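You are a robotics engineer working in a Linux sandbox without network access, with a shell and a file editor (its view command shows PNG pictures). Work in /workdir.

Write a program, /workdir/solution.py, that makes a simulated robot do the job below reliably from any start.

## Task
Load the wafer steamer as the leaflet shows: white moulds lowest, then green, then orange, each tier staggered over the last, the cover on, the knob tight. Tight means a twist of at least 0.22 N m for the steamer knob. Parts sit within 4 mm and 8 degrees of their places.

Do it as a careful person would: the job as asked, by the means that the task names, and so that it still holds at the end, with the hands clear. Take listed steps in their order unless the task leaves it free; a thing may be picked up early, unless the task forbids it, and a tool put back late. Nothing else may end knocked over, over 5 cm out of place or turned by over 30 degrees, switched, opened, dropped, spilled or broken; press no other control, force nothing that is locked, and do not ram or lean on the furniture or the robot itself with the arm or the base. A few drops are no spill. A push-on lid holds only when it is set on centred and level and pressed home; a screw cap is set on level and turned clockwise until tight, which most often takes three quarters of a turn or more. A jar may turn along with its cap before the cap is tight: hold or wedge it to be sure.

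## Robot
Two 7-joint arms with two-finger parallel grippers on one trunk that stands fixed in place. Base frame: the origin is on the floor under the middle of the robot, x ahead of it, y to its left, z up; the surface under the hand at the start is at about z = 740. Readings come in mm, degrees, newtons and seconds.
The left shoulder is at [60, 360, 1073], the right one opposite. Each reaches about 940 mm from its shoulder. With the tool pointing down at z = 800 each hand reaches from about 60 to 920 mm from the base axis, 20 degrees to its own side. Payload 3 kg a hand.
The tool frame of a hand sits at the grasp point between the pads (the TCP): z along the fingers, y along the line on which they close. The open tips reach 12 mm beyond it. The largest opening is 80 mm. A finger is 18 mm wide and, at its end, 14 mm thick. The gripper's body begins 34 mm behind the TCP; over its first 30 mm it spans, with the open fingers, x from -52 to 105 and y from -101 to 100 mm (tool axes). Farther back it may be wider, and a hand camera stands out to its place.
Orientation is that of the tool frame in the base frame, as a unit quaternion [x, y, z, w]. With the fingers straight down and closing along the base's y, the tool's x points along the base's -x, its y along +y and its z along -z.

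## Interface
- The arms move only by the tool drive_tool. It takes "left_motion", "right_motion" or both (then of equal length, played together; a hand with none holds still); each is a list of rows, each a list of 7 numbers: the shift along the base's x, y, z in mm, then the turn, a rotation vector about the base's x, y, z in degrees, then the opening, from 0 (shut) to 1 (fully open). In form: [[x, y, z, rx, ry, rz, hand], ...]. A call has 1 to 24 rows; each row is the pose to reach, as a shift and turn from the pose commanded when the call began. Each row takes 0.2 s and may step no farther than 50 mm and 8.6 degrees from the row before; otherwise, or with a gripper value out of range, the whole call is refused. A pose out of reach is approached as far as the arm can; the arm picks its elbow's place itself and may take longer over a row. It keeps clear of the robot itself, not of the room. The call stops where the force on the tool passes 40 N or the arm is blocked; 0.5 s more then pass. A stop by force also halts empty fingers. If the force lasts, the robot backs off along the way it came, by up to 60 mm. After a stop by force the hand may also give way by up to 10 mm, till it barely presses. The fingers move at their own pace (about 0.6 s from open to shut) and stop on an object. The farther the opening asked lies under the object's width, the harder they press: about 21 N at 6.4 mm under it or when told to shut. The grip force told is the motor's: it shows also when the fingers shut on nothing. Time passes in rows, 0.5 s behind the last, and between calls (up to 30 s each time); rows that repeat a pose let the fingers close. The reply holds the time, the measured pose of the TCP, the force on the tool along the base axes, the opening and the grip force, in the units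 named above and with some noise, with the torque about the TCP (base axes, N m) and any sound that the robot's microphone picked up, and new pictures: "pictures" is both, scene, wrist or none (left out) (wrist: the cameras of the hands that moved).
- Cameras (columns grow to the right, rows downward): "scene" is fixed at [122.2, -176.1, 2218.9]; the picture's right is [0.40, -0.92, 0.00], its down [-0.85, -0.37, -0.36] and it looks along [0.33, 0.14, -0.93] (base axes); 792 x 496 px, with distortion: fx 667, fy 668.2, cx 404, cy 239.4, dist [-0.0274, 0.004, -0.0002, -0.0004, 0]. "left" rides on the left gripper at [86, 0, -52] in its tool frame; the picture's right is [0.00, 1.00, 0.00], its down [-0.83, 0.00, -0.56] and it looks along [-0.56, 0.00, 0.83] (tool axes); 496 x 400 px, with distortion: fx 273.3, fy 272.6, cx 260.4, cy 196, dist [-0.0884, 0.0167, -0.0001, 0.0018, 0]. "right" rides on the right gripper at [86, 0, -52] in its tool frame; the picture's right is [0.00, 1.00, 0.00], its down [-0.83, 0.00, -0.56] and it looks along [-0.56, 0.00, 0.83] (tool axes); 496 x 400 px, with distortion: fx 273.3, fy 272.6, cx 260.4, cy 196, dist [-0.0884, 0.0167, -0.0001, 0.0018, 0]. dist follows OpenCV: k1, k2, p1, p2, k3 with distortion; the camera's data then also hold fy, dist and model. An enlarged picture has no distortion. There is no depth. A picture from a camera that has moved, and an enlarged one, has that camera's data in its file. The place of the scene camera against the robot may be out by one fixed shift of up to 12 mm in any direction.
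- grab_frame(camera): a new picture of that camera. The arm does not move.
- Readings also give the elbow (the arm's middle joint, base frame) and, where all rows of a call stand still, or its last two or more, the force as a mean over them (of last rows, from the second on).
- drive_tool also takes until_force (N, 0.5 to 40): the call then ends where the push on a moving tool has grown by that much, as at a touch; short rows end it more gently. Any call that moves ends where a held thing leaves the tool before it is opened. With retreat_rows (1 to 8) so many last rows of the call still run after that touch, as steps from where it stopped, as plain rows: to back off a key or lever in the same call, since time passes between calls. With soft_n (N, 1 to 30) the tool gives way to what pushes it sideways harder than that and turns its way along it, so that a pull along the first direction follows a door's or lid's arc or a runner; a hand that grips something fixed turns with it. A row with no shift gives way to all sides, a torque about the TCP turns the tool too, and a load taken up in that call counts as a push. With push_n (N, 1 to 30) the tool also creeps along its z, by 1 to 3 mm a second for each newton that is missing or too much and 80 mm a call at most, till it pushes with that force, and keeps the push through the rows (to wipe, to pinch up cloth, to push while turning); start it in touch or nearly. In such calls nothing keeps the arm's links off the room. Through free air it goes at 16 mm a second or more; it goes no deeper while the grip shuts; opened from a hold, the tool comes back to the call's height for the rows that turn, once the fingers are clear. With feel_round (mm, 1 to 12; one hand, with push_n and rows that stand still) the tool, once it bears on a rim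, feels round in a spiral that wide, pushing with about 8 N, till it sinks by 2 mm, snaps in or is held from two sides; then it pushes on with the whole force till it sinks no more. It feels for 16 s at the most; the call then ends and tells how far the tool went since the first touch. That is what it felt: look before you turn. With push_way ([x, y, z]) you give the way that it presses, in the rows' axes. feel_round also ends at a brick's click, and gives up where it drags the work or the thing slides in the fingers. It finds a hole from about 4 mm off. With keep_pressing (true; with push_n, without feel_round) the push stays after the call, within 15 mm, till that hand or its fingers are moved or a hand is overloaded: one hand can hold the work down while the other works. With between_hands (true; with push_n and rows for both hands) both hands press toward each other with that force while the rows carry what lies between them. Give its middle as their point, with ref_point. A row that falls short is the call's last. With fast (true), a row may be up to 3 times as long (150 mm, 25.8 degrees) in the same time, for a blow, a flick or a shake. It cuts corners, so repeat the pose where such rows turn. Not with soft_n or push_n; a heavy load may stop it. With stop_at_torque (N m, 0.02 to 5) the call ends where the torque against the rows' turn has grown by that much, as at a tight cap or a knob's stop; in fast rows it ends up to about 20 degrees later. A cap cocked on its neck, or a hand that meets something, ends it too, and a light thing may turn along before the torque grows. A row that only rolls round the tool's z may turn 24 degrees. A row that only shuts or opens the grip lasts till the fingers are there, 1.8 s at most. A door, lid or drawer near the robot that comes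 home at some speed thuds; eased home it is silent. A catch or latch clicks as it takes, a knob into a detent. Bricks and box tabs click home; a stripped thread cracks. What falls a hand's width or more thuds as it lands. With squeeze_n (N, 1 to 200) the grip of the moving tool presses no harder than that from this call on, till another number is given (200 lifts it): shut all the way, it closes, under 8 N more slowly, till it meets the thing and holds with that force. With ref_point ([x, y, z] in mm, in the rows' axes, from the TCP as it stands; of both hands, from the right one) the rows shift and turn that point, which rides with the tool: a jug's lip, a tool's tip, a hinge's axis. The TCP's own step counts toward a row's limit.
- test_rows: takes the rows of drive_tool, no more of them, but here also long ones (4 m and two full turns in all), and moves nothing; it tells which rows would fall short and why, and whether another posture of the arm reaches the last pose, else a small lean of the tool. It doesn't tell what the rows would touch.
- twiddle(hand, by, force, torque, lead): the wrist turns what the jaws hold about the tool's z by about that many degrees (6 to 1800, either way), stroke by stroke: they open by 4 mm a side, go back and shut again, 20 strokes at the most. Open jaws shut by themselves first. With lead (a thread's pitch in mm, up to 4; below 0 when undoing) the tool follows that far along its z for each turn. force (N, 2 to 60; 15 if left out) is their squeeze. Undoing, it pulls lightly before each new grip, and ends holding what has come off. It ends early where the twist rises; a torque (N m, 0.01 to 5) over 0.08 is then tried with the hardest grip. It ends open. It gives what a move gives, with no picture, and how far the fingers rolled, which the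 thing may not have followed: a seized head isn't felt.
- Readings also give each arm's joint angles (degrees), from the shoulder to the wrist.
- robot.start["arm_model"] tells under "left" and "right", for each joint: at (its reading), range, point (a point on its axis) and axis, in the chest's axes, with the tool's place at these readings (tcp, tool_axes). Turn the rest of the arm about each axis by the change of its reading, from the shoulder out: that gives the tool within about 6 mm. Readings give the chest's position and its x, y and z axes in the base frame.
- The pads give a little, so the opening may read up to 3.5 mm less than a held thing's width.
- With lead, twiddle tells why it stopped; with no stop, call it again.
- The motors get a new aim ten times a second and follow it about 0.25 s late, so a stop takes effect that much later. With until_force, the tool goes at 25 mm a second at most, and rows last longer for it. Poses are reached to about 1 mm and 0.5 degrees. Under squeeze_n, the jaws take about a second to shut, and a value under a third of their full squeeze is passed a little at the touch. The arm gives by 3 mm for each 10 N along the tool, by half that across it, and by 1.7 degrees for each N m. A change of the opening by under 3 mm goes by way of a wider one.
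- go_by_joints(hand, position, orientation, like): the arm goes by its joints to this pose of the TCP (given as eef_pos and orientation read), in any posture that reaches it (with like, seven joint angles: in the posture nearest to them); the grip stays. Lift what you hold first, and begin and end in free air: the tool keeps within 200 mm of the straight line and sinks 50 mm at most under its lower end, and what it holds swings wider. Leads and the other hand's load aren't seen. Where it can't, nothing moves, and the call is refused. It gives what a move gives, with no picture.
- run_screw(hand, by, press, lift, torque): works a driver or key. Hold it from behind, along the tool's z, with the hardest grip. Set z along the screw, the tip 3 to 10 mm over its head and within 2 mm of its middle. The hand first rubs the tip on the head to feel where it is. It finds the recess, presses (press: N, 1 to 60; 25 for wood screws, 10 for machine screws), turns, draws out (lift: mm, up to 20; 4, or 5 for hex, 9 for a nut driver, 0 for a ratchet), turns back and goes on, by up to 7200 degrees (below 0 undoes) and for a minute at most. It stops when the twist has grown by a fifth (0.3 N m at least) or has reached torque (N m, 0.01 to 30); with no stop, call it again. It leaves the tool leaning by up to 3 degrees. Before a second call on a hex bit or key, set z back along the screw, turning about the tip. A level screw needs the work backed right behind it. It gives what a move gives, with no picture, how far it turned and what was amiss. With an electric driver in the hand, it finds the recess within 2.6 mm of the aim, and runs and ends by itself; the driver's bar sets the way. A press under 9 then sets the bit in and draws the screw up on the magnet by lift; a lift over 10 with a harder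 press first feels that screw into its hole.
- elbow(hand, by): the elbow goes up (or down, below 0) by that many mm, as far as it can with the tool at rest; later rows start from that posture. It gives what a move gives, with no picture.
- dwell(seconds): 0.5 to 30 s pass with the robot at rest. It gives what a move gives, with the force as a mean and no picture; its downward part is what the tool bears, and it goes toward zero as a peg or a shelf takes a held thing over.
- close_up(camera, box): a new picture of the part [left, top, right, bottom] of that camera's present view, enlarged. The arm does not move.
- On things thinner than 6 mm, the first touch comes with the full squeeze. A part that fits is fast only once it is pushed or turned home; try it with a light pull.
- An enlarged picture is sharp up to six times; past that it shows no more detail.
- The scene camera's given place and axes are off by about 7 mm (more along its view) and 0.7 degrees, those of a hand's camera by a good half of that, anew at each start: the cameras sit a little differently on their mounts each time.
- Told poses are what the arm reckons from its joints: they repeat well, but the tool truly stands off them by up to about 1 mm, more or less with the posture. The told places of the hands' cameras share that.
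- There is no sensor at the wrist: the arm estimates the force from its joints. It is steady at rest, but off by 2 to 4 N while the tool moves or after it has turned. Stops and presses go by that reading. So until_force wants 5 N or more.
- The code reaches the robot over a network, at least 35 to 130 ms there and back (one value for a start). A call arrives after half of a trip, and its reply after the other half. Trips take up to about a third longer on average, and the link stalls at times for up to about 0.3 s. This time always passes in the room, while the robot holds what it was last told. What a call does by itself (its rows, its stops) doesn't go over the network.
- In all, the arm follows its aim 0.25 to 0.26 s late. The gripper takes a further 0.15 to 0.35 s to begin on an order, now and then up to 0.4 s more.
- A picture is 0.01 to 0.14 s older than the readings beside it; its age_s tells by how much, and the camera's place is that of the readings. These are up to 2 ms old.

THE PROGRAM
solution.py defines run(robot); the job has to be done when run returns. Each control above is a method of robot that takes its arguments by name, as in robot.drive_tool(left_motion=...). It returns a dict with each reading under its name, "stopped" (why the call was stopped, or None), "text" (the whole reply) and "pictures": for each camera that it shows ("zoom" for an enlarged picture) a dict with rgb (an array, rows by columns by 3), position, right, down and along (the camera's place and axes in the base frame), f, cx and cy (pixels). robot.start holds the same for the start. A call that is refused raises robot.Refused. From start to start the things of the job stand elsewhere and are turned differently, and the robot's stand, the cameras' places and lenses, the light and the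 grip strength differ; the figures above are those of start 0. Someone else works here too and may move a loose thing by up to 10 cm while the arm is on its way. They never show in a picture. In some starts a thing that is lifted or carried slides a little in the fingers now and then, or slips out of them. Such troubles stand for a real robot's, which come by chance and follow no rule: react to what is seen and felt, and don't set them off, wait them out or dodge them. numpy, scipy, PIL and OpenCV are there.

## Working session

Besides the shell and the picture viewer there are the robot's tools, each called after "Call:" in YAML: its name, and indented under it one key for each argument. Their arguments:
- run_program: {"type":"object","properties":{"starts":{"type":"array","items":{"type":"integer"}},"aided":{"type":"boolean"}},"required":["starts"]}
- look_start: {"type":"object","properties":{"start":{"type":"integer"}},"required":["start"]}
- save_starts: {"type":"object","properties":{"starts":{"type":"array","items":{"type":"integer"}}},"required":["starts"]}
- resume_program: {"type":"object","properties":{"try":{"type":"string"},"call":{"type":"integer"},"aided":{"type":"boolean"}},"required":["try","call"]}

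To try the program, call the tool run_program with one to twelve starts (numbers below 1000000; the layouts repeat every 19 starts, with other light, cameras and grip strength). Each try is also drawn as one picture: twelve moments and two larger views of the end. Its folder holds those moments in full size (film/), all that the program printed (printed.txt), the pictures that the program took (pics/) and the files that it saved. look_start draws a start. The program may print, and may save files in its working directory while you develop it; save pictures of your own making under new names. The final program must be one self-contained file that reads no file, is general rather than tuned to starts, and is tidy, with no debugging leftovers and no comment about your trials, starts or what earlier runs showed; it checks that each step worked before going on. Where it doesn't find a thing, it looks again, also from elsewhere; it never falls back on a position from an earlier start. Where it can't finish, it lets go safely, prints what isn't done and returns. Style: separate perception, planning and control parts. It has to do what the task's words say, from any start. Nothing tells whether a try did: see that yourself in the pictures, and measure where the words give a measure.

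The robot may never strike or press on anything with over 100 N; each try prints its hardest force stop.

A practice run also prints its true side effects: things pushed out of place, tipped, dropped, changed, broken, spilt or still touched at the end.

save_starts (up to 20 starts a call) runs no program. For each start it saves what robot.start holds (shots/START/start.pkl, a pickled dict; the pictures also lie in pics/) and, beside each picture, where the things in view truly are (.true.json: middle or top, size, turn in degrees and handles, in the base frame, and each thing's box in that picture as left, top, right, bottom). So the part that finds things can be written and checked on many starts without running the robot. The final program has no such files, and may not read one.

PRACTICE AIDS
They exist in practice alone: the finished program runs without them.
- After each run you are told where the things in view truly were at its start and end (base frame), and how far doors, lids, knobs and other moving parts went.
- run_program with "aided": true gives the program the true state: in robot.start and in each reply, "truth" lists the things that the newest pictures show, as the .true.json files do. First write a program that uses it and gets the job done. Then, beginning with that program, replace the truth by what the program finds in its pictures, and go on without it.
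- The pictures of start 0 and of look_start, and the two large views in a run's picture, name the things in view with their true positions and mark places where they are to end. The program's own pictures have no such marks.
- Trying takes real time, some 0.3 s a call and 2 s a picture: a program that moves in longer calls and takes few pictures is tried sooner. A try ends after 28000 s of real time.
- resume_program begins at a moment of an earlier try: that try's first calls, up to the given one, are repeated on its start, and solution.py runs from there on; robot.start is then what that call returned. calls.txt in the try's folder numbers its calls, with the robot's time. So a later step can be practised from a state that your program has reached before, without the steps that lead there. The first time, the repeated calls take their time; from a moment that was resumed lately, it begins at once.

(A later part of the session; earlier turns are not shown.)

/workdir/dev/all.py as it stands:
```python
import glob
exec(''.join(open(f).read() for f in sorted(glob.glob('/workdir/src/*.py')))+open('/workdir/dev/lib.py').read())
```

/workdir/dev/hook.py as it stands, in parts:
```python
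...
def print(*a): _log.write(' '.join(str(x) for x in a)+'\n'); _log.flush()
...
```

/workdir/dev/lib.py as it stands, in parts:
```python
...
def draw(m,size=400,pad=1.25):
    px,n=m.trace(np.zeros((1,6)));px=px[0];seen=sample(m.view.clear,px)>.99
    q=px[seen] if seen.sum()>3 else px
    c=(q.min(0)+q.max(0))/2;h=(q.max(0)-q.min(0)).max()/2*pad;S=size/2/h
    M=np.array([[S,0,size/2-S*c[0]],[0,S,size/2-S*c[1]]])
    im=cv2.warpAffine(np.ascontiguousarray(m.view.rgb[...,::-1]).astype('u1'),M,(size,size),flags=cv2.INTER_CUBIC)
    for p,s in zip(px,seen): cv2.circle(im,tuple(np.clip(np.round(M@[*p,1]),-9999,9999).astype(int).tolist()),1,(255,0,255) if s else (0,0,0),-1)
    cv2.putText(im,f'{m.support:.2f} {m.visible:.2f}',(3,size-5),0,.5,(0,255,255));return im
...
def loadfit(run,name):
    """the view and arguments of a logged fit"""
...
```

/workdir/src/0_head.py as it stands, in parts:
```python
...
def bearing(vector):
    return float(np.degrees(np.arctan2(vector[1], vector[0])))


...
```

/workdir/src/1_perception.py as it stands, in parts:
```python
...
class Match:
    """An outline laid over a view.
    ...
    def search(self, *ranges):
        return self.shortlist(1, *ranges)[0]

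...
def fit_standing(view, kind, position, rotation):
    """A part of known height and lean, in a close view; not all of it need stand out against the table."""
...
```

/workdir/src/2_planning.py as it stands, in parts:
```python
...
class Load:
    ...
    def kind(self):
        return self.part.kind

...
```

```bash
cd /workdir && cat > dev/t5.py <<'E'
exec(open('/workdir/dev/all.py').read())
ims=[]
for run in('036_start405','036_start408'):
    v,a=loadfit(run,'049_standing'); kind,pos,rot=a
    t=[x for x in pickle.load(open(f'runs/{run}/fits/049.truth','rb')) if 'foot' in x['name'] or 'leaf' in x['name']]
    print(pos,bearing(rot[:,0]),[(x['centre'],x['yaw']) for x in t])
    t=[x for x in pickle.load(open(f'runs/{run}/fits/048.truth','rb')) if 'foot' in x['name']]
    print([(x['centre'],x['yaw']) for x in t])
    m=Match(v,kind.outline,pos,rot); f=fit_standing(v,*a)
    ims+= [draw(m,500),draw(f,500)]
cv2.imwrite('/tmp/a.png',np.vstack([np.hstack(ims[:2]),np.hstack(ims[2:])]))
E
python3 dev/t5.py; for r in 405 408; do sed -n '/STEP 6 /,/not seen in its/p' runs/036_start$r/log.txt | grep -E "FIT|HOLD" | cut -c1-150; done
```

```text
[601.41  40.64 790.66] 40.86912646190002 [([602.0, 40.0, 810.0], -109.0), ([591.0, 46.0, 806.0], -118.0), ([592.0, 32.0, 774.0], -50.0), ([550.0, 473.0, 756.0], 178.0), ([939.0, 49.0, 873.0], -84.0)]
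[([602.0, 40.0, 810.0], -109.0)]
[762.71 121.07 788.98] 59.34474684528557 [([762.0, 121.0, 810.0], -91.0), ([756.0, 110.0, 774.0], -31.0), ([827.0, 317.0, 756.0], 3.0), ([767.0, 109.0, 806.0], 21.0), ([1083.0, 41.0, 873.0], -97.0)]
[([763.0, 121.0, 810.0], -91.0)]
  FIT 44 fit_level [601.11  40.35 758.66] yaw -19.2 lean [0. 0.] sup 1.00 vis 0.15
  FIT 44 fit_level [601.19  40.56 758.66] yaw -19.3 lean [0. 0.] sup 1.00 vis 1.00
  FIT 45 fit_rod [601.41  40.64 741.32] yaw -19.1 lean [0. 0.] sup 1.00 vis 1.00
  FIT 46 fit_standing [462.06 247.8  740.66] yaw 134.4 lean [0. 0.] sup 1.00 vis 0.94
  HOLD leaf [ -2.05  -0.01 -29.14] tilt 43.9 (tool 43.9, yaw -57) roll -0.0
  FIT 47 fit_close [462.26 247.96 786.47] yaw 134.3 lean [-0.08  0.07] sup 0.96 vis 0.59
  HOLD leaf [ -2.52   0.3  -28.63] tilt 44.0 (tool 43.9, yaw -57) roll -0.0
  FIT 48 fit_close [601.53  41.26 900.82] yaw 161.0 lean [0.1  0.02] sup 0.95 vis 0.58
  HOLD leaf [ -2.68   0.78 -28.68] tilt 44.0 (tool 44.1, yaw -30) roll -0.1
  FIT 49 fit_standing [602.95  43.86 790.57] yaw 35.4 lean [-0.06  0.11] sup 0.48 vis 0.70
  FIT 44 fit_level [762.42 120.12 756.98] yaw -0.7 lean [0. 0.] sup 1.00 vis 0.12
  FIT 44 fit_level [762.89 120.67 756.98] yaw -0.6 lean [0. 0.] sup 1.00 vis 1.00
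  FIT 45 fit_rod [762.71 121.07 739.07] yaw -0.7 lean [0. 0.] sup 1.00 vis 1.00
  FIT 46 fit_standing [738.84 522.45 738.98] yaw 112.5 lean [0. 0.] sup 1.00 vis 0.94
  HOLD leaf [ -2.26  -0.21 -29.02] tilt 43.8 (tool 43.8, yaw -77) roll -0.1
  FIT 47 fit_close [739.3  522.96 785.1 ] yaw 112.3 lean [ 0.11 -0.11] sup 0.97 vis 0.57
  HOLD leaf [ -2.11   0.54 -28.6 ] tilt 43.7 (tool 43.8, yaw -77) roll -0.0
  FIT 48 fit_close [763.39 121.76 898.77] yaw 59.5 lean [-0.15 -0.09] sup 0.94 vis 0.59
  HOLD leaf [ -2.74   0.69 -28.83] tilt 43.7 (tool 43.9, yaw -129) roll -0.0
  FIT 49 fit_standing [766.16 118.84 788.98] yaw 55.2 lean [ 0.01 -0.13] sup 0.48 vis 0.67
```

View /tmp/a.png

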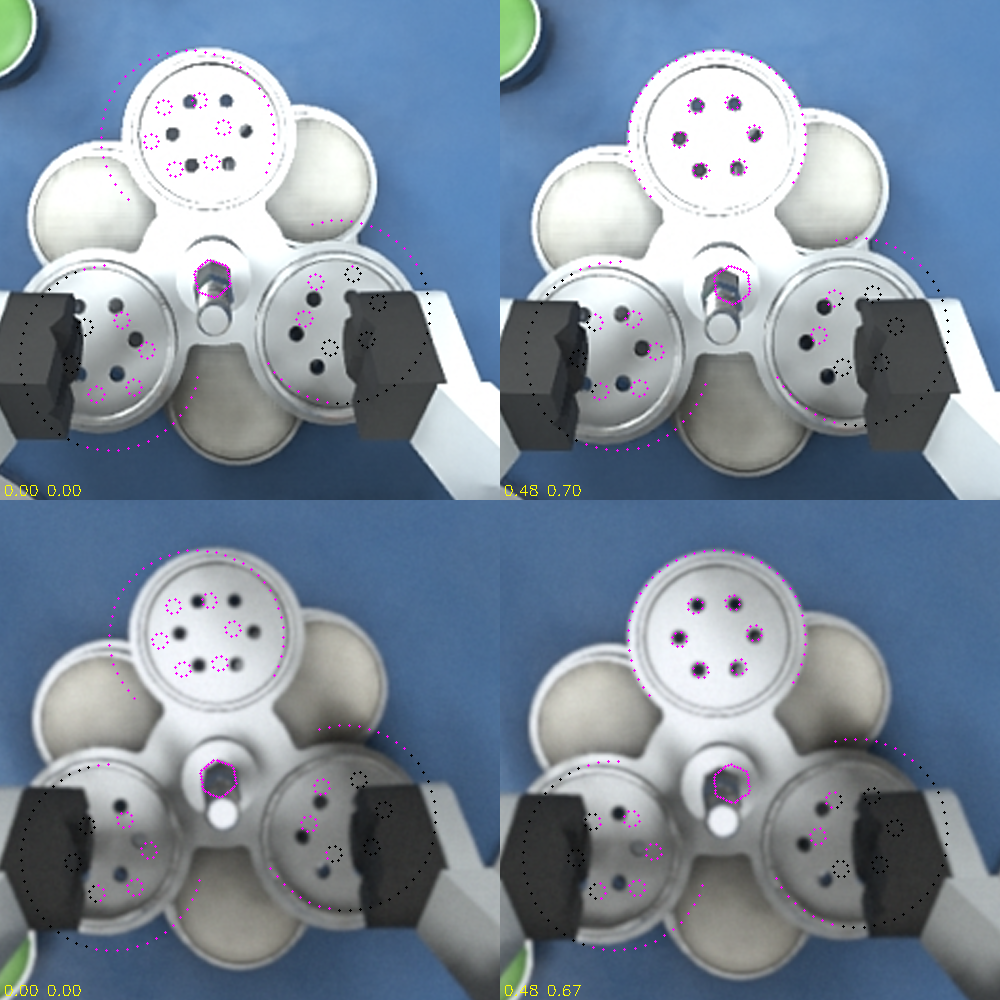

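```bash
cd /workdir && cat > dev/leafyaw.py <<'E'
import sys,pickle,glob,os,re,numpy as np
w=lambda a:(a+30)%60-30
for d in sorted(sum((glob.glob(f'runs/{a}*') for a in sys.argv[1:]),[])):
    hist={774:[],806:[],838:[]}
    for f in sorted(glob.glob(d+'/fits/*.truth')):
        T=pickle.load(open(f,'rb')); foot=[x for x in T if 'foot' in x['name']]
        if not foot: continue
        foot=foot[0]
        for x in T:
            if 'leaf' in x['name'] and np.hypot(*np.subtract(x['centre'],foot['centre'])[:2])<20:
                for z in hist:
                    if abs(x['centre'][2]-z)<2:
                        e=int(w(x['yaw']-foot['yaw']))
                        if not hist[z] or abs(hist[z][-1][1]-e)>1: hist[z].append((int(os.path.basename(f)[:3]),e))
    if hist[774]: print(os.path.basename(d),' | '.join(' '.join(f'{e}@{n}' for n,e in h) for h in hist.values()))
E
python3 dev/leafyaw.py 02 03
```

```text
020_start1 1@1 | 0@1 | 0@1
021_start4 0@1 |  | 
022_start4 0@1 -2@74 |  | 
023_start2 0@28 | 0@71 2@143 | 0@92
023_start6 0@26 |  | 
023_start7 0@26 | 0@51 | -1@72
023_start8 0@26 | 1@47 | 0@68
025_start19 0@31 2@113 | -1@52 1@111 | -1@73
025_start20 1@28 -1@102 | 0@51 | 0@72
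025_start21 0@28 | 0@49 | 0@70
025_start25 0@26 -5@29 | 0@55 | 0@76
025_start26 0@26 | 0@47 | 0@68
025_start6 0@26 | 0@47 | 0@68
026_start22 -1@30 | 0@53 3@63 0@68 | 0@79
026_start23 0@26 | -7@47 -5@99 | 0@68
026_start24 0@28 | 0@49 | 0@70
026_start27 0@26 | 1@47 | 0@68
026_start38 0@26 | 0@47 2@57 4@65 | 0@81
026_start39 0@28 | 0@49 | 0@70
033_start14 0@28 | 0@49 3@64 | 0@70
033_start216 2@26 | 5@47 | 0@73 2@105
033_start41 0@30 | 0@53 | 0@76
033_start65 0@26 | 0@47 | 0@68
033_start68 0@26 | 0@67 | 
034_start105 0@26 | 0@47 | 0@68
034_start236 0@26 | 0@47 | 0@68
034_start3 0@34 | 0@57 2@67 | 0@78
034_start31 0@28 | 0@49 | -5@72
034_start47 1@28 | 0@49 | 0@72
034_start68 0@26 | 0@49 2@109 | 0@73
036_start401 0@28 | 0@49 | 0@70
036_start402 -1@42 1@139 | 0@73 | 0@103
036_start404 0@28 | 0@52 | 0@79
036_start405 0@26 | -9@49 0@61 | 0@82 2@109
036_start406 0@26 | 0@47 | 0@68
036_start408 0@28 | -8@49 0@61 | 0@84
036_start412 0@30 | 0@51 | 0@72
036_start413 0@28 | 0@52 | 0@73
036_start414 0@26 | 0@59 | 0@80
036_start415 0@32 | 0@53 | 0@74
036_start417 0@26 | 0@47 | 0@76
```

```bash
cd /workdir && cat src/2_planning.py | sed -n 1,190p
```

```text
# =====================================================================================
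# Planning
# =====================================================================================

class Steamer:
    """What is on the foot so far, and where the next parts belong."""

    def __init__(self, centre):
        self.centre = centre
        self.in_doubt = False   # it was last seen away from its known place, or not at all
        self.hex_yaw = 0.0
        self.leaf_yaws = []
        self.filled = set()     # (tier, seat)
        self.covered = False
        self.knob_on = False

    def origin(self, table_z, height=0.0):
        return at_height(self.centre, table_z + height)

    def tier_origin(self, table_z, tier):
        return self.origin(table_z, COLLAR_TOP + tier * TIER_HEIGHT)

    def leaf_yaw(self, tier):
        return self.hex_yaw + 60.0 * tier

    def seat(self, table_z, tier, seat):
        offset = SEAT_DISTANCE * heading(self.leaf_yaws[tier] + LOBES[seat])
        return self.tier_origin(table_z, tier) + offset + PLATE_TOP * UP

    def built_up(self, tiers, centre):
        """The steamer as it will be at this place with so many tiers; one more stands for the cover."""
        steamer = Steamer(centre)
        steamer.leaf_yaws = [self.leaf_yaw(tier) for tier in range(min(tiers, len(TIER_COLOURS)))]
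        steamer.filled = set(itertools.product(range(len(steamer.leaf_yaws)), range(len(LOBES))))
        steamer.covered = tiers > len(TIER_COLOURS)
        return steamer

    def parts(self, table_z):
        parts = [Part(FOOT, self.origin(table_z))]
        parts += [Part(LEAF, self.tier_origin(table_z, t), yaw) for t, yaw in enumerate(self.leaf_yaws)]
        parts += [Part(MOULD, self.seat(table_z, *place)) for place in self.filled]
        if self.covered:
            parts.append(Part(COVER, self.origin(table_z, COVER_SEAT)))
        if self.knob_on:
            parts.append(Part(KNOB, self.origin(table_z, KNOB_START)))
        return parts

    def solids(self, table_z):
        return [solid for part in self.parts(table_z) for solid in part.solids]

    def top_outline(self):
        """What shows from above of the topmost wide part, that part's height, and its turn unless it is round."""
        tier = len(self.leaf_yaws) - 1
        if self.covered:
            return circle(*COVER.disc, 72), COVER_SEAT, None
        if tier < 0:
            return FOOT.outline, 0.0, None
        outlines = [lobe_outline(angle, (tier, seat) in self.filled) for seat, angle in enumerate(LOBES)]
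        return np.vstack(outlines), COLLAR_TOP + tier * TIER_HEIGHT, self.leaf_yaws[tier]

    def solids_above(self, table_z, z):
        """The steamer cut off below this height."""
        return [np.maximum(s, [-np.inf, -np.inf, z]) for s in self.solids(table_z) if s[:, 2].max() > z + 5]


class World:
    """The map of the table: loose parts, the steamer, and the tall things behind them."""

    def __init__(self):
        self.table_z = NOMINAL_TABLE_Z
        self.parts = []
        self.steamer = None
        self.table = np.zeros(TableGrid.cells.shape[:2], bool)
        self.backdrop = np.empty((0, 3))
        self.sides = (-np.inf, np.inf)
        self.failed_poses = []      # where the present step has gone wrong; its next try keeps off them

    def loose(self, kind, colour=None):
        return [p for p in self.parts if p.kind is kind and colour in (None, p.colour)]

    def neighbours(self, site):
        return [p for p in self.parts if p.kind is not FOOT and level_distance(p.position, site) < 200]

    def forget(self, part):
        self.parts = [other for other in self.parts if other is not part]

    def note_parts(self, view, table_z):
        """Bring the map up to date with what a view shows."""
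        if self.steamer and self.steamer.leaf_yaws:
            view = view.behind(self.steamer.solids(table_z))
        table, unseen = view.table_mask(), list(self.parts)
        for part in detect_parts(view, table_z):
            same = [p for p in unseen if p.kind is part.kind
                    and level_distance(p.position, part.position) < 1.7 * part.kind.disc[0]]
            if same:
                unseen.remove(same[0])
                same[0].position, same[0].yaw = part.position, part.yaw
                same[0].tints += part.tints
            else:
                self.parts.append(part)
        for part in unseen:
            outline = part.kind.outline
            inside = part.position + (outline[:, :3] - 8 * outline[:, 3:]) @ part.rotation.T
            if (sample(table, view.project(inside)) * view.sees(inside)).mean() > 0.6:
                self.forget(part)
        self.forget_lookalikes()

    def forget_lookalikes(self):
        """Seen alone, a leaf's lobe looks like a white mould, and its hub like the knob."""
        for leaf in self.loose(LEAF):
            for parts, spots, reach in ((self.loose(MOULD, "white"), leaf.lobes, 25),
                                        (self.loose(KNOB), leaf.position, 40)):
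                for part in parts:
                    if level_distance(part.position, spots).min() < reach:
                        self.forget(part)

    def note_table(self, views):
        """Find the table's extent; a big bite out of it is something tall, such as the leaflet."""
        cells = TableGrid.cells + self.table_z * UP
        for view in views:
            self.table |= sample(view.table_mask() * view.clear, view.project(cells)) > 0.9
        labels, _ = ndimage.label(ndimage.binary_opening(self.table, iterations=3))
        self.table = ndimage.binary_fill_holes(labels == 1 + np.argmax(np.bincount(labels.ravel(), minlength=2)[1:]))
        if not self.table.any():
            return
        self.sides = tuple(np.percentile(cells[self.table][:, 1], (1, 99)))
        hull = cv2.convexHull(cv2.findNonZero(self.table.astype(np.uint8)))
        hidden = (cv2.fillConvexPoly(np.zeros(self.table.shape, np.uint8), hull, 1) > 0) & ~self.table
        labels, _ = ndimage.label(ndimage.binary_opening(hidden, np.ones((9, 9))))
        tall = np.isin(labels, labels[ndimage.distance_transform_edt(labels) * TableGrid.STEP > 70])
        columns = np.flatnonzero(tall.any(axis=0))
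        if len(columns):
            fronts = TableGrid.xs[tall[:, columns].argmax(axis=0)]
            ys = np.arange(TableGrid.ys[columns[0]] - 20, TableGrid.ys[columns[-1]] + 30, 20.0)
            self.backdrop = np.array([
                (np.interp(y, TableGrid.ys[columns], fronts) + back, y, self.table_z + z)
                for y in ys for z in np.arange(0, 281, 20) for back in np.arange(z / 2.1, 200, 40)])

    def obstacles(self, without=None, steamer_from=None):
        """Points on everything that stands on the table."""
        solids = [s for part in self.parts if part is not without and part.kind is not FOOT for s in part.solids]
        if self.steamer:
            solids += self.steamer.solids_above(self.table_z, steamer_from or self.table_z - 5)
        return np.vstack(solids + [self.backdrop])

    def supports(self, spot):
        """Points near this spot on which a falling part may have come to rest."""
        points = np.vstack([s for part in self.parts for s in part.solids] + self.steamer.solids(self.table_z))
        return points[(level_distance(points, spot) < 170) & (points[:, 2] > self.table_z + 2)]

    def explains(self, sighting, slack):
        """Whether what looks like a fallen part lies within `slack` of a known one, or is the ring of a seat."""
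        known = self.parts + self.steamer.parts(self.table_z)
        rings = [lobe + SEAT_RING_TOP * UP for leaf in known if leaf.kind is LEAF for lobe in leaf.lobes]
        return (any(part.kind is sighting.kind and np.linalg.norm(part.top - sighting.top) < slack for part in known)
                or any(np.linalg.norm(ring - sighting.top) < 7 for ring in rings))

    def with_steamer(self, steamer):
        world = copy.copy(self)
        world.steamer = steamer
        return world

    def free_spots(self, part):
        """Places on the table with room for this part, and the room to spare."""
        room = ndimage.distance_transform_edt(self.table)[::10, ::10].ravel() * TableGrid.STEP - 20
        spots = (TableGrid.cells[::10, ::10] + self.table_z * UP).reshape(-1, 3)
        for other in self.parts:
            if other is not part:
                room = np.minimum(room, level_distance(spots, other.position) - other.kind.radius)
        beside_steamer = level_distance(spots, self.steamer.centre) - COVER.radius - max(part.kind.radius, 68)
        room = np.minimum(room - part.kind.radius, beside_steamer)
        return spots[room > 12], room[room > 12]


class Kinematics:
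    """An arm's model, used to keep to postures well inside its reach and its joints' ranges."""

    def __init__(self, model, chest_position, chest_axes):
        chest = np.array(chest_axes, float)
        self.home = np.array(model["at"], float)
        self.points = np.array(model["point"]) @ chest + chest_position
        self.axes = np.array(model["axis"]) @ chest
        self.tcp = np.array(model["tcp"]) @ chest + chest_position
        self.rotation = (np.array(model["tool_axes"]) @ chest).T
        self.low, self.high = (np.array(model["range"], float) + [12, -12]).T
        self.low[3:6] = 38, -115, 14      # elbow not straight, wrist not flipped
        self.high[4] = 115

    @property
    def shoulder(self):
```

```bash
cd /workdir && cat src/2_planning.py | sed -n 190,508p
```

```text
    def shoulder(self):
        return self.points[0]

    @property
    def easy_spot(self):
        return self.shoulder * [1, 0.72, 1] + [470, 0, 0]

    def forward(self, angles):
        rotation, shift = Rotation.identity(len(angles)), np.zeros((len(angles), 3))
        points, axes = [], []
        for joint in range(7):
            points.append(rotation.apply(self.points[joint]) + shift)
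            axes.append(rotation.apply(self.axes[joint]))
            turn = Rotation.from_rotvec(axes[-1] * (angles - self.home)[:, joint:joint + 1], degrees=True)
            rotation, shift = turn * rotation, turn.apply(shift - points[-1]) + points[-1]
        return (np.stack(points, axis=1), np.stack(axes, axis=1),
                rotation.apply(self.tcp) + shift, rotation.as_matrix() @ self.rotation)

    def solve(self, poses):
        """For each pose: the degrees to spare at the tightest joint, and the joints' places."""
        positions, yaws, tilts = (np.array([getattr(p, name) for p in poses], float)
                                  for name in ("position", "yaw", "tilt"))
        angles = np.tile(self.home, (len(poses), 1))
        for progress in np.linspace(0.1, 2.5, 25):
            points, axes, tcp, rotation = self.forward(angles)
            share = np.interp(progress, (0, 1, 2.1), (0, 0.7, 1))       # a far pose is only reached once tilted
            wanted = tool_rotation(yaws * min(progress, 1.0), tilts * np.clip(progress - 1, 0, 1))
            error = np.hstack([(self.tcp + (positions - self.tcp) * share - tcp) / 300,
                               np.cross(rotation, wanted, axis=1).sum(axis=2) / 2])
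            jacobian = np.concatenate([np.cross(axes, tcp[:, None] - points) / 300, axes], axis=2)
            pull = np.linalg.solve(jacobian.transpose(0, 2, 1) @ jacobian + 1e-3 * np.eye(6), error[..., None])
            angles += np.clip(np.degrees(jacobian @ pull)[..., 0], -25, 25)
        spare = np.minimum(angles - self.low, self.high - angles).min(axis=1)
        return np.where(np.linalg.norm(error, axis=1) < 0.003, spare, -90.0), points

    def reaches(self, pose):
        return self.solve([pose])[0][0] > 0


def clearance(pose, opening, obstacles):
    """Least distance from the hand at this pose to the obstacle points."""
    near = obstacles[level_distance(obstacles, pose.position) < 260]
    boxes = np.concatenate([HAND_BOXES, finger_boxes(opening)])
    local = ((near - pose.position) @ pose.rotation)[:, None]
    outside = np.maximum(np.maximum(boxes[..., 0] - local, local - boxes[..., 1]), 0)
    return np.sqrt((outside ** 2).sum(axis=-1).min(initial=1e4))


def rate_poses(kinematics, world, poses, opening, obstacles):
    """How good each pose is for working at; minus infinity if it is out of reach or touches something."""
    spare, joints = kinematics.solve(poses)
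    scores = np.full(len(poses), -np.inf)
    for k in np.flatnonzero(spare > 0):
        wrist = np.array([joints[k, 5], poses[k].position - 210 * poses[k].rotation[:, 2]])
        if wrist[:, 1].min() < world.sides[0] - 20 or wrist[:, 1].max() > world.sides[1] + 20:
            continue
        room = clearance(poses[k], opening, obstacles)
        if room > 3 and np.linalg.norm(obstacles[:, None] - wrist, axis=-1).min(initial=1e3) > 90:
            failures = sum(level_distance(p.position, poses[k].position) < 70 and abs(p.yaw - poses[k].yaw) < 35
                           for p in world.failed_poses)
            scores[k] = min(room, 14) / 5 + min(spare[k], 25) / 15 - 1.5 * failures
    return scores


GRIP_TILTS = {
    FOOT: (44.0,),      # the rod passes between the palm and the camera
    LEAF: (44.0,),
    MOULD: (0.0, 10.0, -10.0, 20.0, -20.0),
    COVER: (0.0, 15.0, -15.0, 30.0),
    KNOB: (0.0,),
}
TABLE_TILTS = (0.0, 15.0, -15.0, -24.0, 30.0, 44.0)


def tool_yaws(kinematics):
    return np.sign(kinematics.shoulder[1]) * np.arange(-210.0, 131.0, 10.0)


def pick_yaws(kinematics, part, goal_yaw=None):
    """The tool's yaws, shifted by a little so that some fit the part's flats, or its turn at the goal."""
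    return tool_yaws(kinematics) + (wrap(part.yaw - (goal_yaw or 0.0), 10.0) if part.kind.symmetry else 0.0)


def grip_pose(kind, position, yaw, tilt):
    """The pads on the part, with the fingertips' lowest corner equally high at any tilt."""
    dip = 9 * (np.cos(np.radians(tilt)) + abs(np.sin(np.radians(tilt))) - 1)
    return pose_with(PAD_CENTRE, position + (kind.grip_height + dip) * UP, yaw, tilt)


def grip_options(kinematics, world, kind, position, yaws, tilts, obstacles):
    """(score, pose) of the workable ways to hold a part that stands at this place."""
    poses = [grip_pose(kind, position, yaw, tilt) for tilt in tilts for yaw in yaws]
    scores = rate_poses(kinematics, world, poses, kind.opening, obstacles) if poses else []
    return [(score - abs(pose.tilt) / 50, pose) for score, pose in zip(scores, poses) if np.isfinite(score)]


def pick_options(kinematics, world, part, tilts, obstacles, goal_yaw=None):
    """(score, pose) of the workable ways to take a part; a six-sided one is best taken by its flats."""
    options = grip_options(kinematics, world, part.kind, part.position, pick_yaws(kinematics, part, goal_yaw),
                           tilts, obstacles)
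    return [(score - 5 * (part.kind.symmetry == 60 and abs(wrap(pose.yaw - part.yaw, 60.0)) > 1), pose)
            for score, pose in options]


def best_pose(options):
    return max(options, key=lambda option: option[0], default=(0, None))[1]


@dataclass(frozen=True)
class Transfer:
    part: Part
    goal: np.ndarray
    score: float
    pick: ToolPose
    place: ToolPose


def plan_transfer(kinematics, world, part, goal, goal_yaw=None):
    """The best way for one arm to take a part and set it at the goal, or None."""
    kind, yaws = part.kind, tool_yaws(kinematics)
    if goal[2] < world.table_z + 8:
        tilts, steamer_from = TABLE_TILTS, None
    else:
        tilts, steamer_from = GRIP_TILTS[kind], goal[2] if kind is MOULD else np.inf
    places = grip_options(kinematics, world, kind, goal, yaws, tilts, world.obstacles(part, steamer_from))
    picks = pick_options(kinematics, world, part, {pose.tilt for _, pose in places}, world.obstacles(part), goal_yaw)
    transfers = [Transfer(part, goal, a + b - abs(place.yaw - pick.yaw) / 300, pick, place)
                 for a, pick in picks for b, place in places if pick.tilt == place.tilt
                 and (goal_yaw is None or abs(wrap(place.yaw - pick.yaw + part.yaw - goal_yaw, kind.symmetry)) < 1)]
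    return max(transfers, key=lambda t: t.score, default=None)


def spare_spots(world, part, near):
    """A few roomy places for a part, near a point and well apart from each other."""
    spots, room = world.free_spots(part)
    chosen = []
    for spot in spots[np.argsort(level_distance(spots, near) - 3 * np.minimum(room, 50))]:
        if len(chosen) < 8 and all(level_distance(spot, other) > 50 for other in chosen):
            chosen.append(spot)
    return chosen


def plan_relay(giver, taker, world, part, goal):
    """How `giver` brings the part to a spot from which `taker` can bring it to the goal, or None."""
    for spot in spare_spots(world, part, (giver.easy_spot + taker.easy_spot) / 2):
        if plan_transfer(taker, world, replace(part, position=spot), goal):
            if transfer := plan_transfer(giver, world, part, spot):
                return transfer
    return None


def plan_rescue(kinematics, world, part):
    """A grip on a part that has fallen onto something, with the closing line across its lean; or None."""
    obstacles, options = world.obstacles(part), []
    for yaw, rise in itertools.product(pick_yaws(kinematics, part), (0.0, 6.0)):
        pitch, roll, _ = np.degrees(np.arcsin(np.clip(part.rotation[:, 2] @ about_z(yaw), -1, 1)))
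        if abs(roll) < 11:
            grips = grip_options(kinematics, world, part.kind, part.upright_position + rise * UP, [yaw],
                                 pitch + np.array(TABLE_TILTS), obstacles)
            options += [(score - abs(roll) / 4 - rise / 3, pose) for score, pose in grips]
    return best_pose(options)


def plan_put_aside(kinematics, world, load, pose):
    """A free spot for a held part and the tool's yaw there; or None."""
    for spot in spare_spots(world, load.part, (pose.position + kinematics.easy_spot) / 2):
        options = grip_options(kinematics, world, load.kind, spot, tool_yaws(kinematics), [load.tilt],
                               world.obstacles())
        if options:
            return spot, best_pose((score - abs(p.yaw - pose.yaw) / 150, p) for score, p in options).yaw
    return None


def can_take(arms, world, part):
    return any(pick_options(kinematics, world, part, TABLE_TILTS, world.obstacles(part)) for kinematics in arms)


def plan_site(arms, world):
    """The place nearest to the foot's own at which every seat is within reach and no part is shut in."""
    foot = world.steamer.centre
    arms = sorted(arms, key=lambda kinematics: level_distance(kinematics.shoulder, foot))
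    shut_in = [part for part in world.neighbours(foot) if not can_take(arms, world, part)]

    def frees(site, part):
        return (level_distance(site, part.position) > FOOT.radius + part.kind.radius + 10
                and can_take(arms, world.with_steamer(Steamer(site)), part))

    def can_fill(site, tier, seat):
        steamer = world.steamer.built_up(tier + 1, site)
        steamer.filled.remove((tier, seat))
        goal = steamer.seat(world.table_z, tier, seat)
        obstacles = np.vstack(steamer.solids_above(world.table_z, goal[2]) + [world.backdrop])
        return any(len(grip_options(kinematics, world, MOULD, goal, tool_yaws(kinematics), GRIP_TILTS[MOULD],
                                    obstacles)) > 2 for kinematics in arms)

    for shift, aside in itertools.product((0, 30, 47, 80, 120, 170), (0, 50, -50, 90, -90) if shut_in else (0,)):
        site = foot + shift * heading(bearing(arms[0].shoulder - foot) + aside)
        if (all(frees(site, part) for part in shut_in)
                and all(can_fill(site, *place) for place in itertools.product(range(2), range(len(LOBES))))):
            return site
    return foot


def parts_in_the_way(arms, world, site):
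    """Loose parts that a steamer at this site would hem in before their turn."""
    hemmed = []
    for part in world.neighbours(site):
        tiers = {LEAF: 2, COVER: 3, KNOB: 4}.get(part.kind) or TIER_COLOURS.index(part.colour) + 1
        obstacles = np.vstack(world.steamer.built_up(tiers, site).solids(world.table_z) + [world.backdrop])
        ways = sum(score > 0 for kinematics in arms
                   for score, _ in pick_options(kinematics, world, part, GRIP_TILTS[part.kind], obstacles))
        if ways < 2 or level_distance(part.position, site) < LEAF.radius + part.kind.radius + 6:
            hemmed.append(part)
    return hemmed


def plan_view(kinematics, world, target, distance, tilts, near_yaw):
    """A pose whose camera looks at the target, from straight above if the tilt allows; or None."""
    poses = []
    for tilt, yaw in itertools.product(tilts, tool_yaws(kinematics)):
        sight = -UP if tilt >= 20 else tool_rotation(yaw, tilt) @ CAMERA_AXIS
        poses.append(pose_with(CAMERA_MOUNT, target - distance * sight, yaw, tilt))
    scores = rate_poses(kinematics, world, poses, FULL_OPENING, world.obstacles())
    scores -= [abs(p.yaw - near_yaw) / 60 + tilts.index(p.tilt) for p in poses]
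    return poses[np.argmax(scores)] if np.isfinite(scores.max()) else None


def plan_glance(kinematics, world, target, turn):
    """A pose whose camera looks across the table toward a target that may be out of reach; or None."""
    way = bearing(target - kinematics.easy_spot)
    poses = [ToolPose(target - distance * heading(way) + 220 * UP, way + turn) for distance in range(120, 520, 40)]
    scores = rate_poses(kinematics, world, poses, FULL_OPENING, world.obstacles())
    return next((pose for pose, score in zip(poses, scores)
                 if np.isfinite(score) and pose.position[1] * np.sign(kinematics.shoulder[1]) > -230), None)


def between(a, b, share):
    return ToolPose(a.position + (b.position - a.position) * share,
                    a.yaw + (b.yaw - a.yaw) * share, a.tilt + (b.tilt - a.tilt) * share)


def plan_track(kinematics, start, goal):
    """Closely spaced poses from start to goal, bowed toward easy reach where the straight line is not."""
    count = int(max(level_distance(start.position, goal.position) / 18,
                    np.hypot(goal.yaw - start.yaw, goal.tilt - start.tilt) / 9)) + 2
    shares = np.linspace(0, 1, count)
    line = [between(start, goal, share) for share in shares]
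    tracks = [[between(pose, ToolPose(at_height(kinematics.easy_spot, pose.position[2]), pose.yaw),
                       bow * np.sin(np.pi * share)) for pose, share in zip(line, shares)]
              for bow in (0.0, 0.15, 0.3, 0.5)]
    spare = kinematics.solve(sum(tracks, []))[0].reshape(len(tracks), count).min(axis=1)
    return tracks[np.argmax(np.minimum(spare, -3) - np.arange(len(tracks)))]


def plan_route(kinematics, start, goal, obstacles, load):
    """Corners of a route that keeps low and rises only where something is in the way."""
    lowest = min(start.position[2], goal.position[2])

    def is_clear(pose):
        if clearance(pose, FULL_OPENING, obstacles) < 18:
            return False
        if load is None:
            return True
        underside = pose.position + pose.rotation @ load.offset
        beneath = obstacles[level_distance(obstacles, underside) < load.kind.radius + 20]
        return not (beneath[:, 2] > underside[2] - 14).any()

    poses = []
    for pose in plan_track(kinematics, start, goal):
        pose = pose.raised(lowest - pose.position[2])
        while not is_clear(pose):
            pose = pose.raised(12.0)
        poses.append(pose)
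    heights = np.array([pose.position[2] for pose in poses])
    needed = ndimage.maximum_filter1d(heights, 3)
    needed[[0, -1]] = np.maximum(needed[[0, -1]], [start.position[2], goal.position[2]])
    index = np.arange(len(poses))
    ramped = (needed - 20.0 * np.abs(np.subtract.outer(index, index))).max(axis=1)
    return [pose.raised(rise) for pose, rise in zip(poses, ramped - heights)] + [goal]


def pace(corners, step, turn=7.5):
    """Poses along the corners, one for each row, starting and ending gently."""
    values = np.array([[*c.position, c.yaw, c.tilt] for c in corners])
    change = np.diff(values, axis=0)
    rows = np.maximum(np.linalg.norm(change[:, :3], axis=1) / step, np.linalg.norm(change[:, 3:], axis=1) / turn)
    marks = np.concatenate([[0], np.cumsum(rows + 1e-6)])
    if marks[-1] < 0.4:
        return [corners[-1]]
    speeds = np.array([0.3, 0.7] + [1.0] * max(0, int(np.ceil(marks[-1])) - 2) + [0.7, 0.3])
    stations = np.cumsum(speeds) / speeds.sum() * marks[-1]
    paced = np.column_stack([np.interp(stations, marks, column) for column in values.T])
    return [ToolPose(row[:3], row[3], row[4]) for row in paced]


@dataclass(frozen=True, eq=False)
class Load:
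    """A held part and its pose in the tool frame."""
    part: Part
    offset: np.ndarray
    rotation: np.ndarray

    @property
    def kind(self):
        return self.part.kind

    @property
    def tilt(self):
        """The tool's tilt that holds the part level."""
        return float(np.degrees(np.arctan2(self.rotation[0, 2], -self.rotation[2, 2])))

    def pose_for(self, position, tool_yaw, part_yaw=None):
        """The tool pose that stands the part level at this place, turned to `part_yaw` if given."""
        if part_yaw is not None:
            tool_yaw += wrap(part_yaw - bearing(tool_rotation(tool_yaw, self.tilt) @ self.rotation[:, 0]),
                             self.kind.symmetry)
        return pose_with(self.offset, position, tool_yaw, self.tilt)
```

```bash
cd /workdir && sed -n '/picture 53 /,/picture 66 /p' runs/036_start405/log.txt | grep -E "STEP|fit_level|filling|until_force" | cut -c1-170; python3 - <<'E'
import pickle
for r in (405,408):
  for n in (49,53,56,58,59,60,61,62,63,66):
    print(r,n,[(x['centre'],x['yaw']) for x in pickle.load(open(f'/workdir/runs/036_start{r}/fits/{n:03d}.truth','rb')) if 'foot' in x['name'] or ('leaf' in x['name'] and 760<x['centre'][2]<850)])
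E
```

```text
  #158 373.1 r [600.5,42.4,820.5] F[1.2,-0.4,-0.8] Tz-0.15 w46.1/0.1 q[39,46,9,91,-59,64,-49] {'until_force': 8.0} 
  #163 384.9 r [499.5,-118.6,770.5] F[-1.7,-1.8,1.4] Tz0.28 w25.0/25.2 q[34,35,6,120,-55,59,-26] {'until_force': 8.0} ["stopped in row 11 (right hand): the force on the t
  FIT 56 fit_level [601.3   40.97 758.66] yaw -19.6 lean [0. 0.] sup 1.00 vis 0.15
  FIT 56 fit_level [601.38  40.87 758.66] yaw -19.6 lean [0. 0.] sup 1.00 vis 1.00
  #174 401.6 r [499.5,-118.0,769.9] F[-0.5,-0.5,1.7] Tz0.1 w46.1/0.0 q[34,35,6,120,-54,59,-26] {'until_force': 8.0} 
  #181 418.1 r [600.0,42.4,820.1] F[-2.4,0.7,0.3] Tz-0.1 w25.0/25.3 q[38,44,9,96,-65,58,-50] {'until_force': 8.0} ["stopped in row 24 (right hand): the force on the tool 
STEP 7 green mould 1 after call 184 real 913 cpu 125
  #188 432.1 r [457.9,-1.3,761.0] F[-1.9,-0.4,1.3] Tz0.04 w68.0/0.0 q[30,34,12,120,-17,36,-5] {'until_force': 8.0} 
  FIT 64 fit_level [601.68  41.28 790.66] yaw 40.8 lean [0. 0.] sup 0.97 vis 0.92
  #198 448.6 r [641.0,74.1,814.0] F[-1.1,1.6,2.2] Tz-0.07 w51.4/24.8 q[30,56,12,69,-17,65,-24] {'until_force': 8.0} 
405 49 [([602.0, 40.0, 810.0], -109.0), ([591.0, 46.0, 806.0], -118.0), ([592.0, 32.0, 774.0], -50.0)]
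405 53 [([602.0, 40.0, 810.0], -109.0), ([591.0, 46.0, 806.0], -118.0), ([592.0, 32.0, 774.0], -50.0)]
405 56 [([602.0, 40.0, 810.0], -109.0), ([592.0, 32.0, 774.0], -50.0)]
405 58 [([602.0, 40.0, 810.0], -109.0), ([592.0, 32.0, 774.0], -50.0)]
405 59 [([602.0, 40.0, 810.0], -109.0), ([492.0, -112.0, 801.0], -140.0), ([592.0, 32.0, 774.0], -50.0)]
405 60 [([602.0, 40.0, 810.0], -109.0), ([592.0, 32.0, 774.0], -50.0)]
405 61 [([602.0, 40.0, 810.0], -109.0), ([590.0, 45.0, 806.0], -109.0), ([592.0, 32.0, 774.0], -50.0)]
405 62 [([602.0, 40.0, 810.0], -109.0), ([590.0, 45.0, 806.0], -109.0), ([592.0, 32.0, 774.0], -50.0)]
405 63 [([602.0, 40.0, 810.0], -109.0), ([590.0, 45.0, 806.0], -109.0), ([592.0, 32.0, 774.0], -50.0)]
405 66 [([602.0, 40.0, 810.0], -109.0), ([590.0, 44.0, 806.0], -109.0), ([592.0, 32.0, 774.0], -50.0)]
408 49 [([762.0, 121.0, 810.0], -91.0), ([756.0, 110.0, 774.0], -31.0), ([767.0, 109.0, 806.0], 21.0)]
408 53 [([762.0, 121.0, 810.0], -91.0), ([756.0, 110.0, 774.0], -31.0), ([767.0, 109.0, 806.0], 21.0)]
408 56 [([762.0, 121.0, 810.0], -91.0), ([756.0, 110.0, 774.0], -31.0)]
408 58 [([762.0, 121.0, 810.0], -91.0), ([756.0, 110.0, 774.0], -31.0)]
408 59 [([762.0, 121.0, 810.0], -91.0), ([756.0, 110.0, 774.0], -31.0), ([644.0, 308.0, 801.0], 20.0)]
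408 60 [([762.0, 121.0, 810.0], -91.0), ([756.0, 110.0, 774.0], -31.0)]
408 61 [([762.0, 121.0, 810.0], -91.0), ([756.0, 110.0, 774.0], -31.0), ([769.0, 110.0, 806.0], 29.0)]
408 62 [([762.0, 121.0, 810.0], -91.0), ([756.0, 110.0, 774.0], -31.0), ([769.0, 110.0, 806.0], 29.0)]
408 63 [([762.0, 121.0, 810.0], -91.0), ([756.0, 110.0, 774.0], -31.0), ([769.0, 110.0, 806.0], 29.0)]
408 66 [([762.0, 121.0, 810.0], -91.0), ([756.0, 110.0, 774.0], -31.0), ([769.0, 110.0, 806.0], 29.0)]
```

```bash
cd /workdir && cat > dev/leafrel.py <<'E'
import sys,pickle,glob,os,re,numpy as np
w=lambda a:(a+30)%60-30
rows=[]
for d in sorted(sum((glob.glob(f'runs/{a}*') for a in sys.argv[1:]),[])):
    if not os.path.exists(d+'/log.txt'): continue
    L=open(d+'/log.txt').read().split('\n'); step=''
    for i,l in enumerate(L):
        if l.startswith('STEP'): step=l.split()[2:4]
        if l.startswith('  HOLD'): yaw=float(re.search(r'yaw (-?\d+)\)',l)[1]); ih=i
        m=re.match(r'  FIT (\d+) fit_standing \[ *([-\d.]+) +([-\d.]+) +([-\d.]+)',l)
        if m and step[0]=='leaf' and float(m[4])>752 and 'until_force' in L[i-4]:
            f=f'{d}/fits/{int(m[1]):03d}.truth'
            if not os.path.exists(f): continue
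            T=pickle.load(open(f,'rb')); foot=[x for x in T if 'foot' in x['name']][0]
            x=[x for x in T if 'leaf' in x['name'] and abs(x['centre'][2]-16-float(m[4]))<4]
            if not x: continue
            e=w(x[0]['yaw']-foot['yaw'])
            g=lambda l:[np.array(eval(s)) for s in re.findall(r'(\[[-\d.,]+\])',l)[:2]]
            (p0,f0),(p1,f1),(p2,f2)=g(L[ih+1]),g(L[i-4]),g(L[i-3])
            c,s=np.cos(np.radians(yaw)),np.sin(np.radians(yaw)); R=np.array([[c,s,0],[-s,c,0],[0,0,1]])
            rows.append((abs(e),f"{os.path.basename(d)} L{step[1]} e{e:.0f} calls{i-4-ih-1} down{(R@(p1-p0))[:2].round(1)} spring{(R@(p2-p1)).round(1)} F{(R@(f1-f2)).round(1)} {re.search(r' w([0-9./]+)',L[i-4])[1]} {'stop' if 'stopped' in L[i-4] else ''}"))
rows.sort(key=lambda r:-r[0])
for r in rows[:12]+rows[40:56]: print(r[1])
print(len(rows))
E
python3 dev/leafrel.py 02 03
```

```text
036_start405 L2 e-9 calls1 down[-0.5 -0.3] spring[0.9 0.1 0.2] F[-0.2  0.9  0.3] 22.1/25.0 stop
036_start408 L2 e-8 calls1 down[0.7 0.7] spring[0. 0. 0.] F[-0.4 -0.   0.8] 22.1/24.0 stop
026_start23 L2 e-7 calls9 down[0.7 0.2] spring[ 0.1  0.1 -0.1] F[-0.6 -0.2  0.2] 21.8/43.2 stop
033_start216 L2 e5 calls1 down[0. 0.] spring[0. 0. 0.] F[0.7 0.8 0.3] 22.0/20.3 stop
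034_start31 L3 e-5 calls1 down[-0.1  0.7] spring[-0.1  0.1  0.1] F[-0.9  0.2 -0.6] 23.4/29.0 stop
033_start216 L1 e2 calls7 down[ 0.7 -0. ] spring[ 0.   0.  -0.1] F[0.2 0.3 0. ] 22.0/19.7 stop
023_start7 L3 e-1 calls1 down[ 0.2 -0.1] spring[-0.  -0.1  0. ] F[0.5 0.7 0.1] 22.0/39.3 stop
023_start8 L2 e1 calls1 down[-0.5  0.4] spring[0. 0. 0.] F[ 0.1 -0.3 -0.1] 24.1/31.7 stop
025_start19 L2 e-1 calls1 down[0.6 0.8] spring[-0.7 -0.5  0. ] F[ 1.2  0.2 -1.3] 24.5/24.6 stop
025_start19 L3 e-1 calls1 down[-0.5 -0.3] spring[0. 0. 0.] F[0.3 0.5 0.4] 22.0/24.9 stop
025_start20 L1 e1 calls1 down[0.1 0.6] spring[-0.1  0.1  0. ] F[-0.5 -0.4  0. ] 25.0/24.3 stop
026_start22 L1 e-1 calls1 down[-0.3  0.1] spring[ 0.5  0.6 -0.1] F[1.4 0.5 2. ] 24.1/25.4 stop
026_start23 L1 e0 calls1 down[-0.1  0.5] spring[0. 0. 0.] F[-0.2  0.3  0.2] 25.2/43.1 stop
026_start23 L3 e0 calls1 down[0.6 1. ] spring[-0.7 -0.8  0.1] F[ 0.2 -1.  -0.3] 25.1/42.7 stop
026_start24 L1 e0 calls1 down[0.  0.1] spring[-0.1  0.   0. ] F[-1.  -0.8  0.1] 22.1/36.9 stop
026_start24 L2 e0 calls1 down[-0.7  0.2] spring[ 0.   0.  -0.1] F[0.3 0.2 0.2] 25.2/37.1 stop
026_start24 L3 e0 calls1 down[-0.2 -0.6] spring[0. 0. 0.] F[ 0.2  0.7 -0.1] 22.1/37.4 stop
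026_start27 L1 e0 calls1 down[ 0.1 -0.5] spring[0. 0. 0.] F[-0.3 -0.6  1.3] 24.5/43.2 stop
026_start27 L3 e0 calls1 down[ 0.1 -0.6] spring[0. 0. 0.] F[ 0.2 -0.2  0.3] 25.3/42.8 stop
026_start38 L1 e0 calls1 down[ 0.4 -0.6] spring[0. 0. 0.] F[ 0.1  0.  -0.1] 22.0/29.5 stop
026_start38 L2 e0 calls1 down[-0.6 -0.5] spring[0. 0. 0.] F[-0.1  0.   0. ] 24.6/30.4 stop
026_start38 L3 e0 calls1 down[0.4 1.1] spring[-0.1 -0.   0. ] F[ 0.9 -0.5  0.1] 24.1/30.1 stop
026_start39 L1 e0 calls1 down[ 0.3 -0. ] spring[-0.1  0.1  0. ] F[0.2 0.4 0.2] 22.1/25.9 stop
026_start39 L2 e0 calls1 down[0.1 0.2] spring[-0.1  0.1  0. ] F[ 0.6 -0.1  0.1] 25.0/25.9 stop
026_start39 L3 e0 calls1 down[-0.2 -0.1] spring[0. 0. 0.] F[ 0.1  0.  -0.3] 25.0/26.5 stop
033_start14 L1 e0 calls1 down[ 0.5 -0.2] spring[0.1 0.  0. ] F[0.1 0.3 0.5] 24.5/23.0 stop
033_start14 L2 e0 calls1 down[-0.2 -0.2] spring[-0.   0.1 -0.1] F[-0.2 -0.2 -0.1] 24.5/23.4 stop
033_start14 L3 e0 calls1 down[-0.5  0.3] spring[0. 0. 0.] F[-0.1  0.1  0. ] 24.1/22.8 stop
113
```

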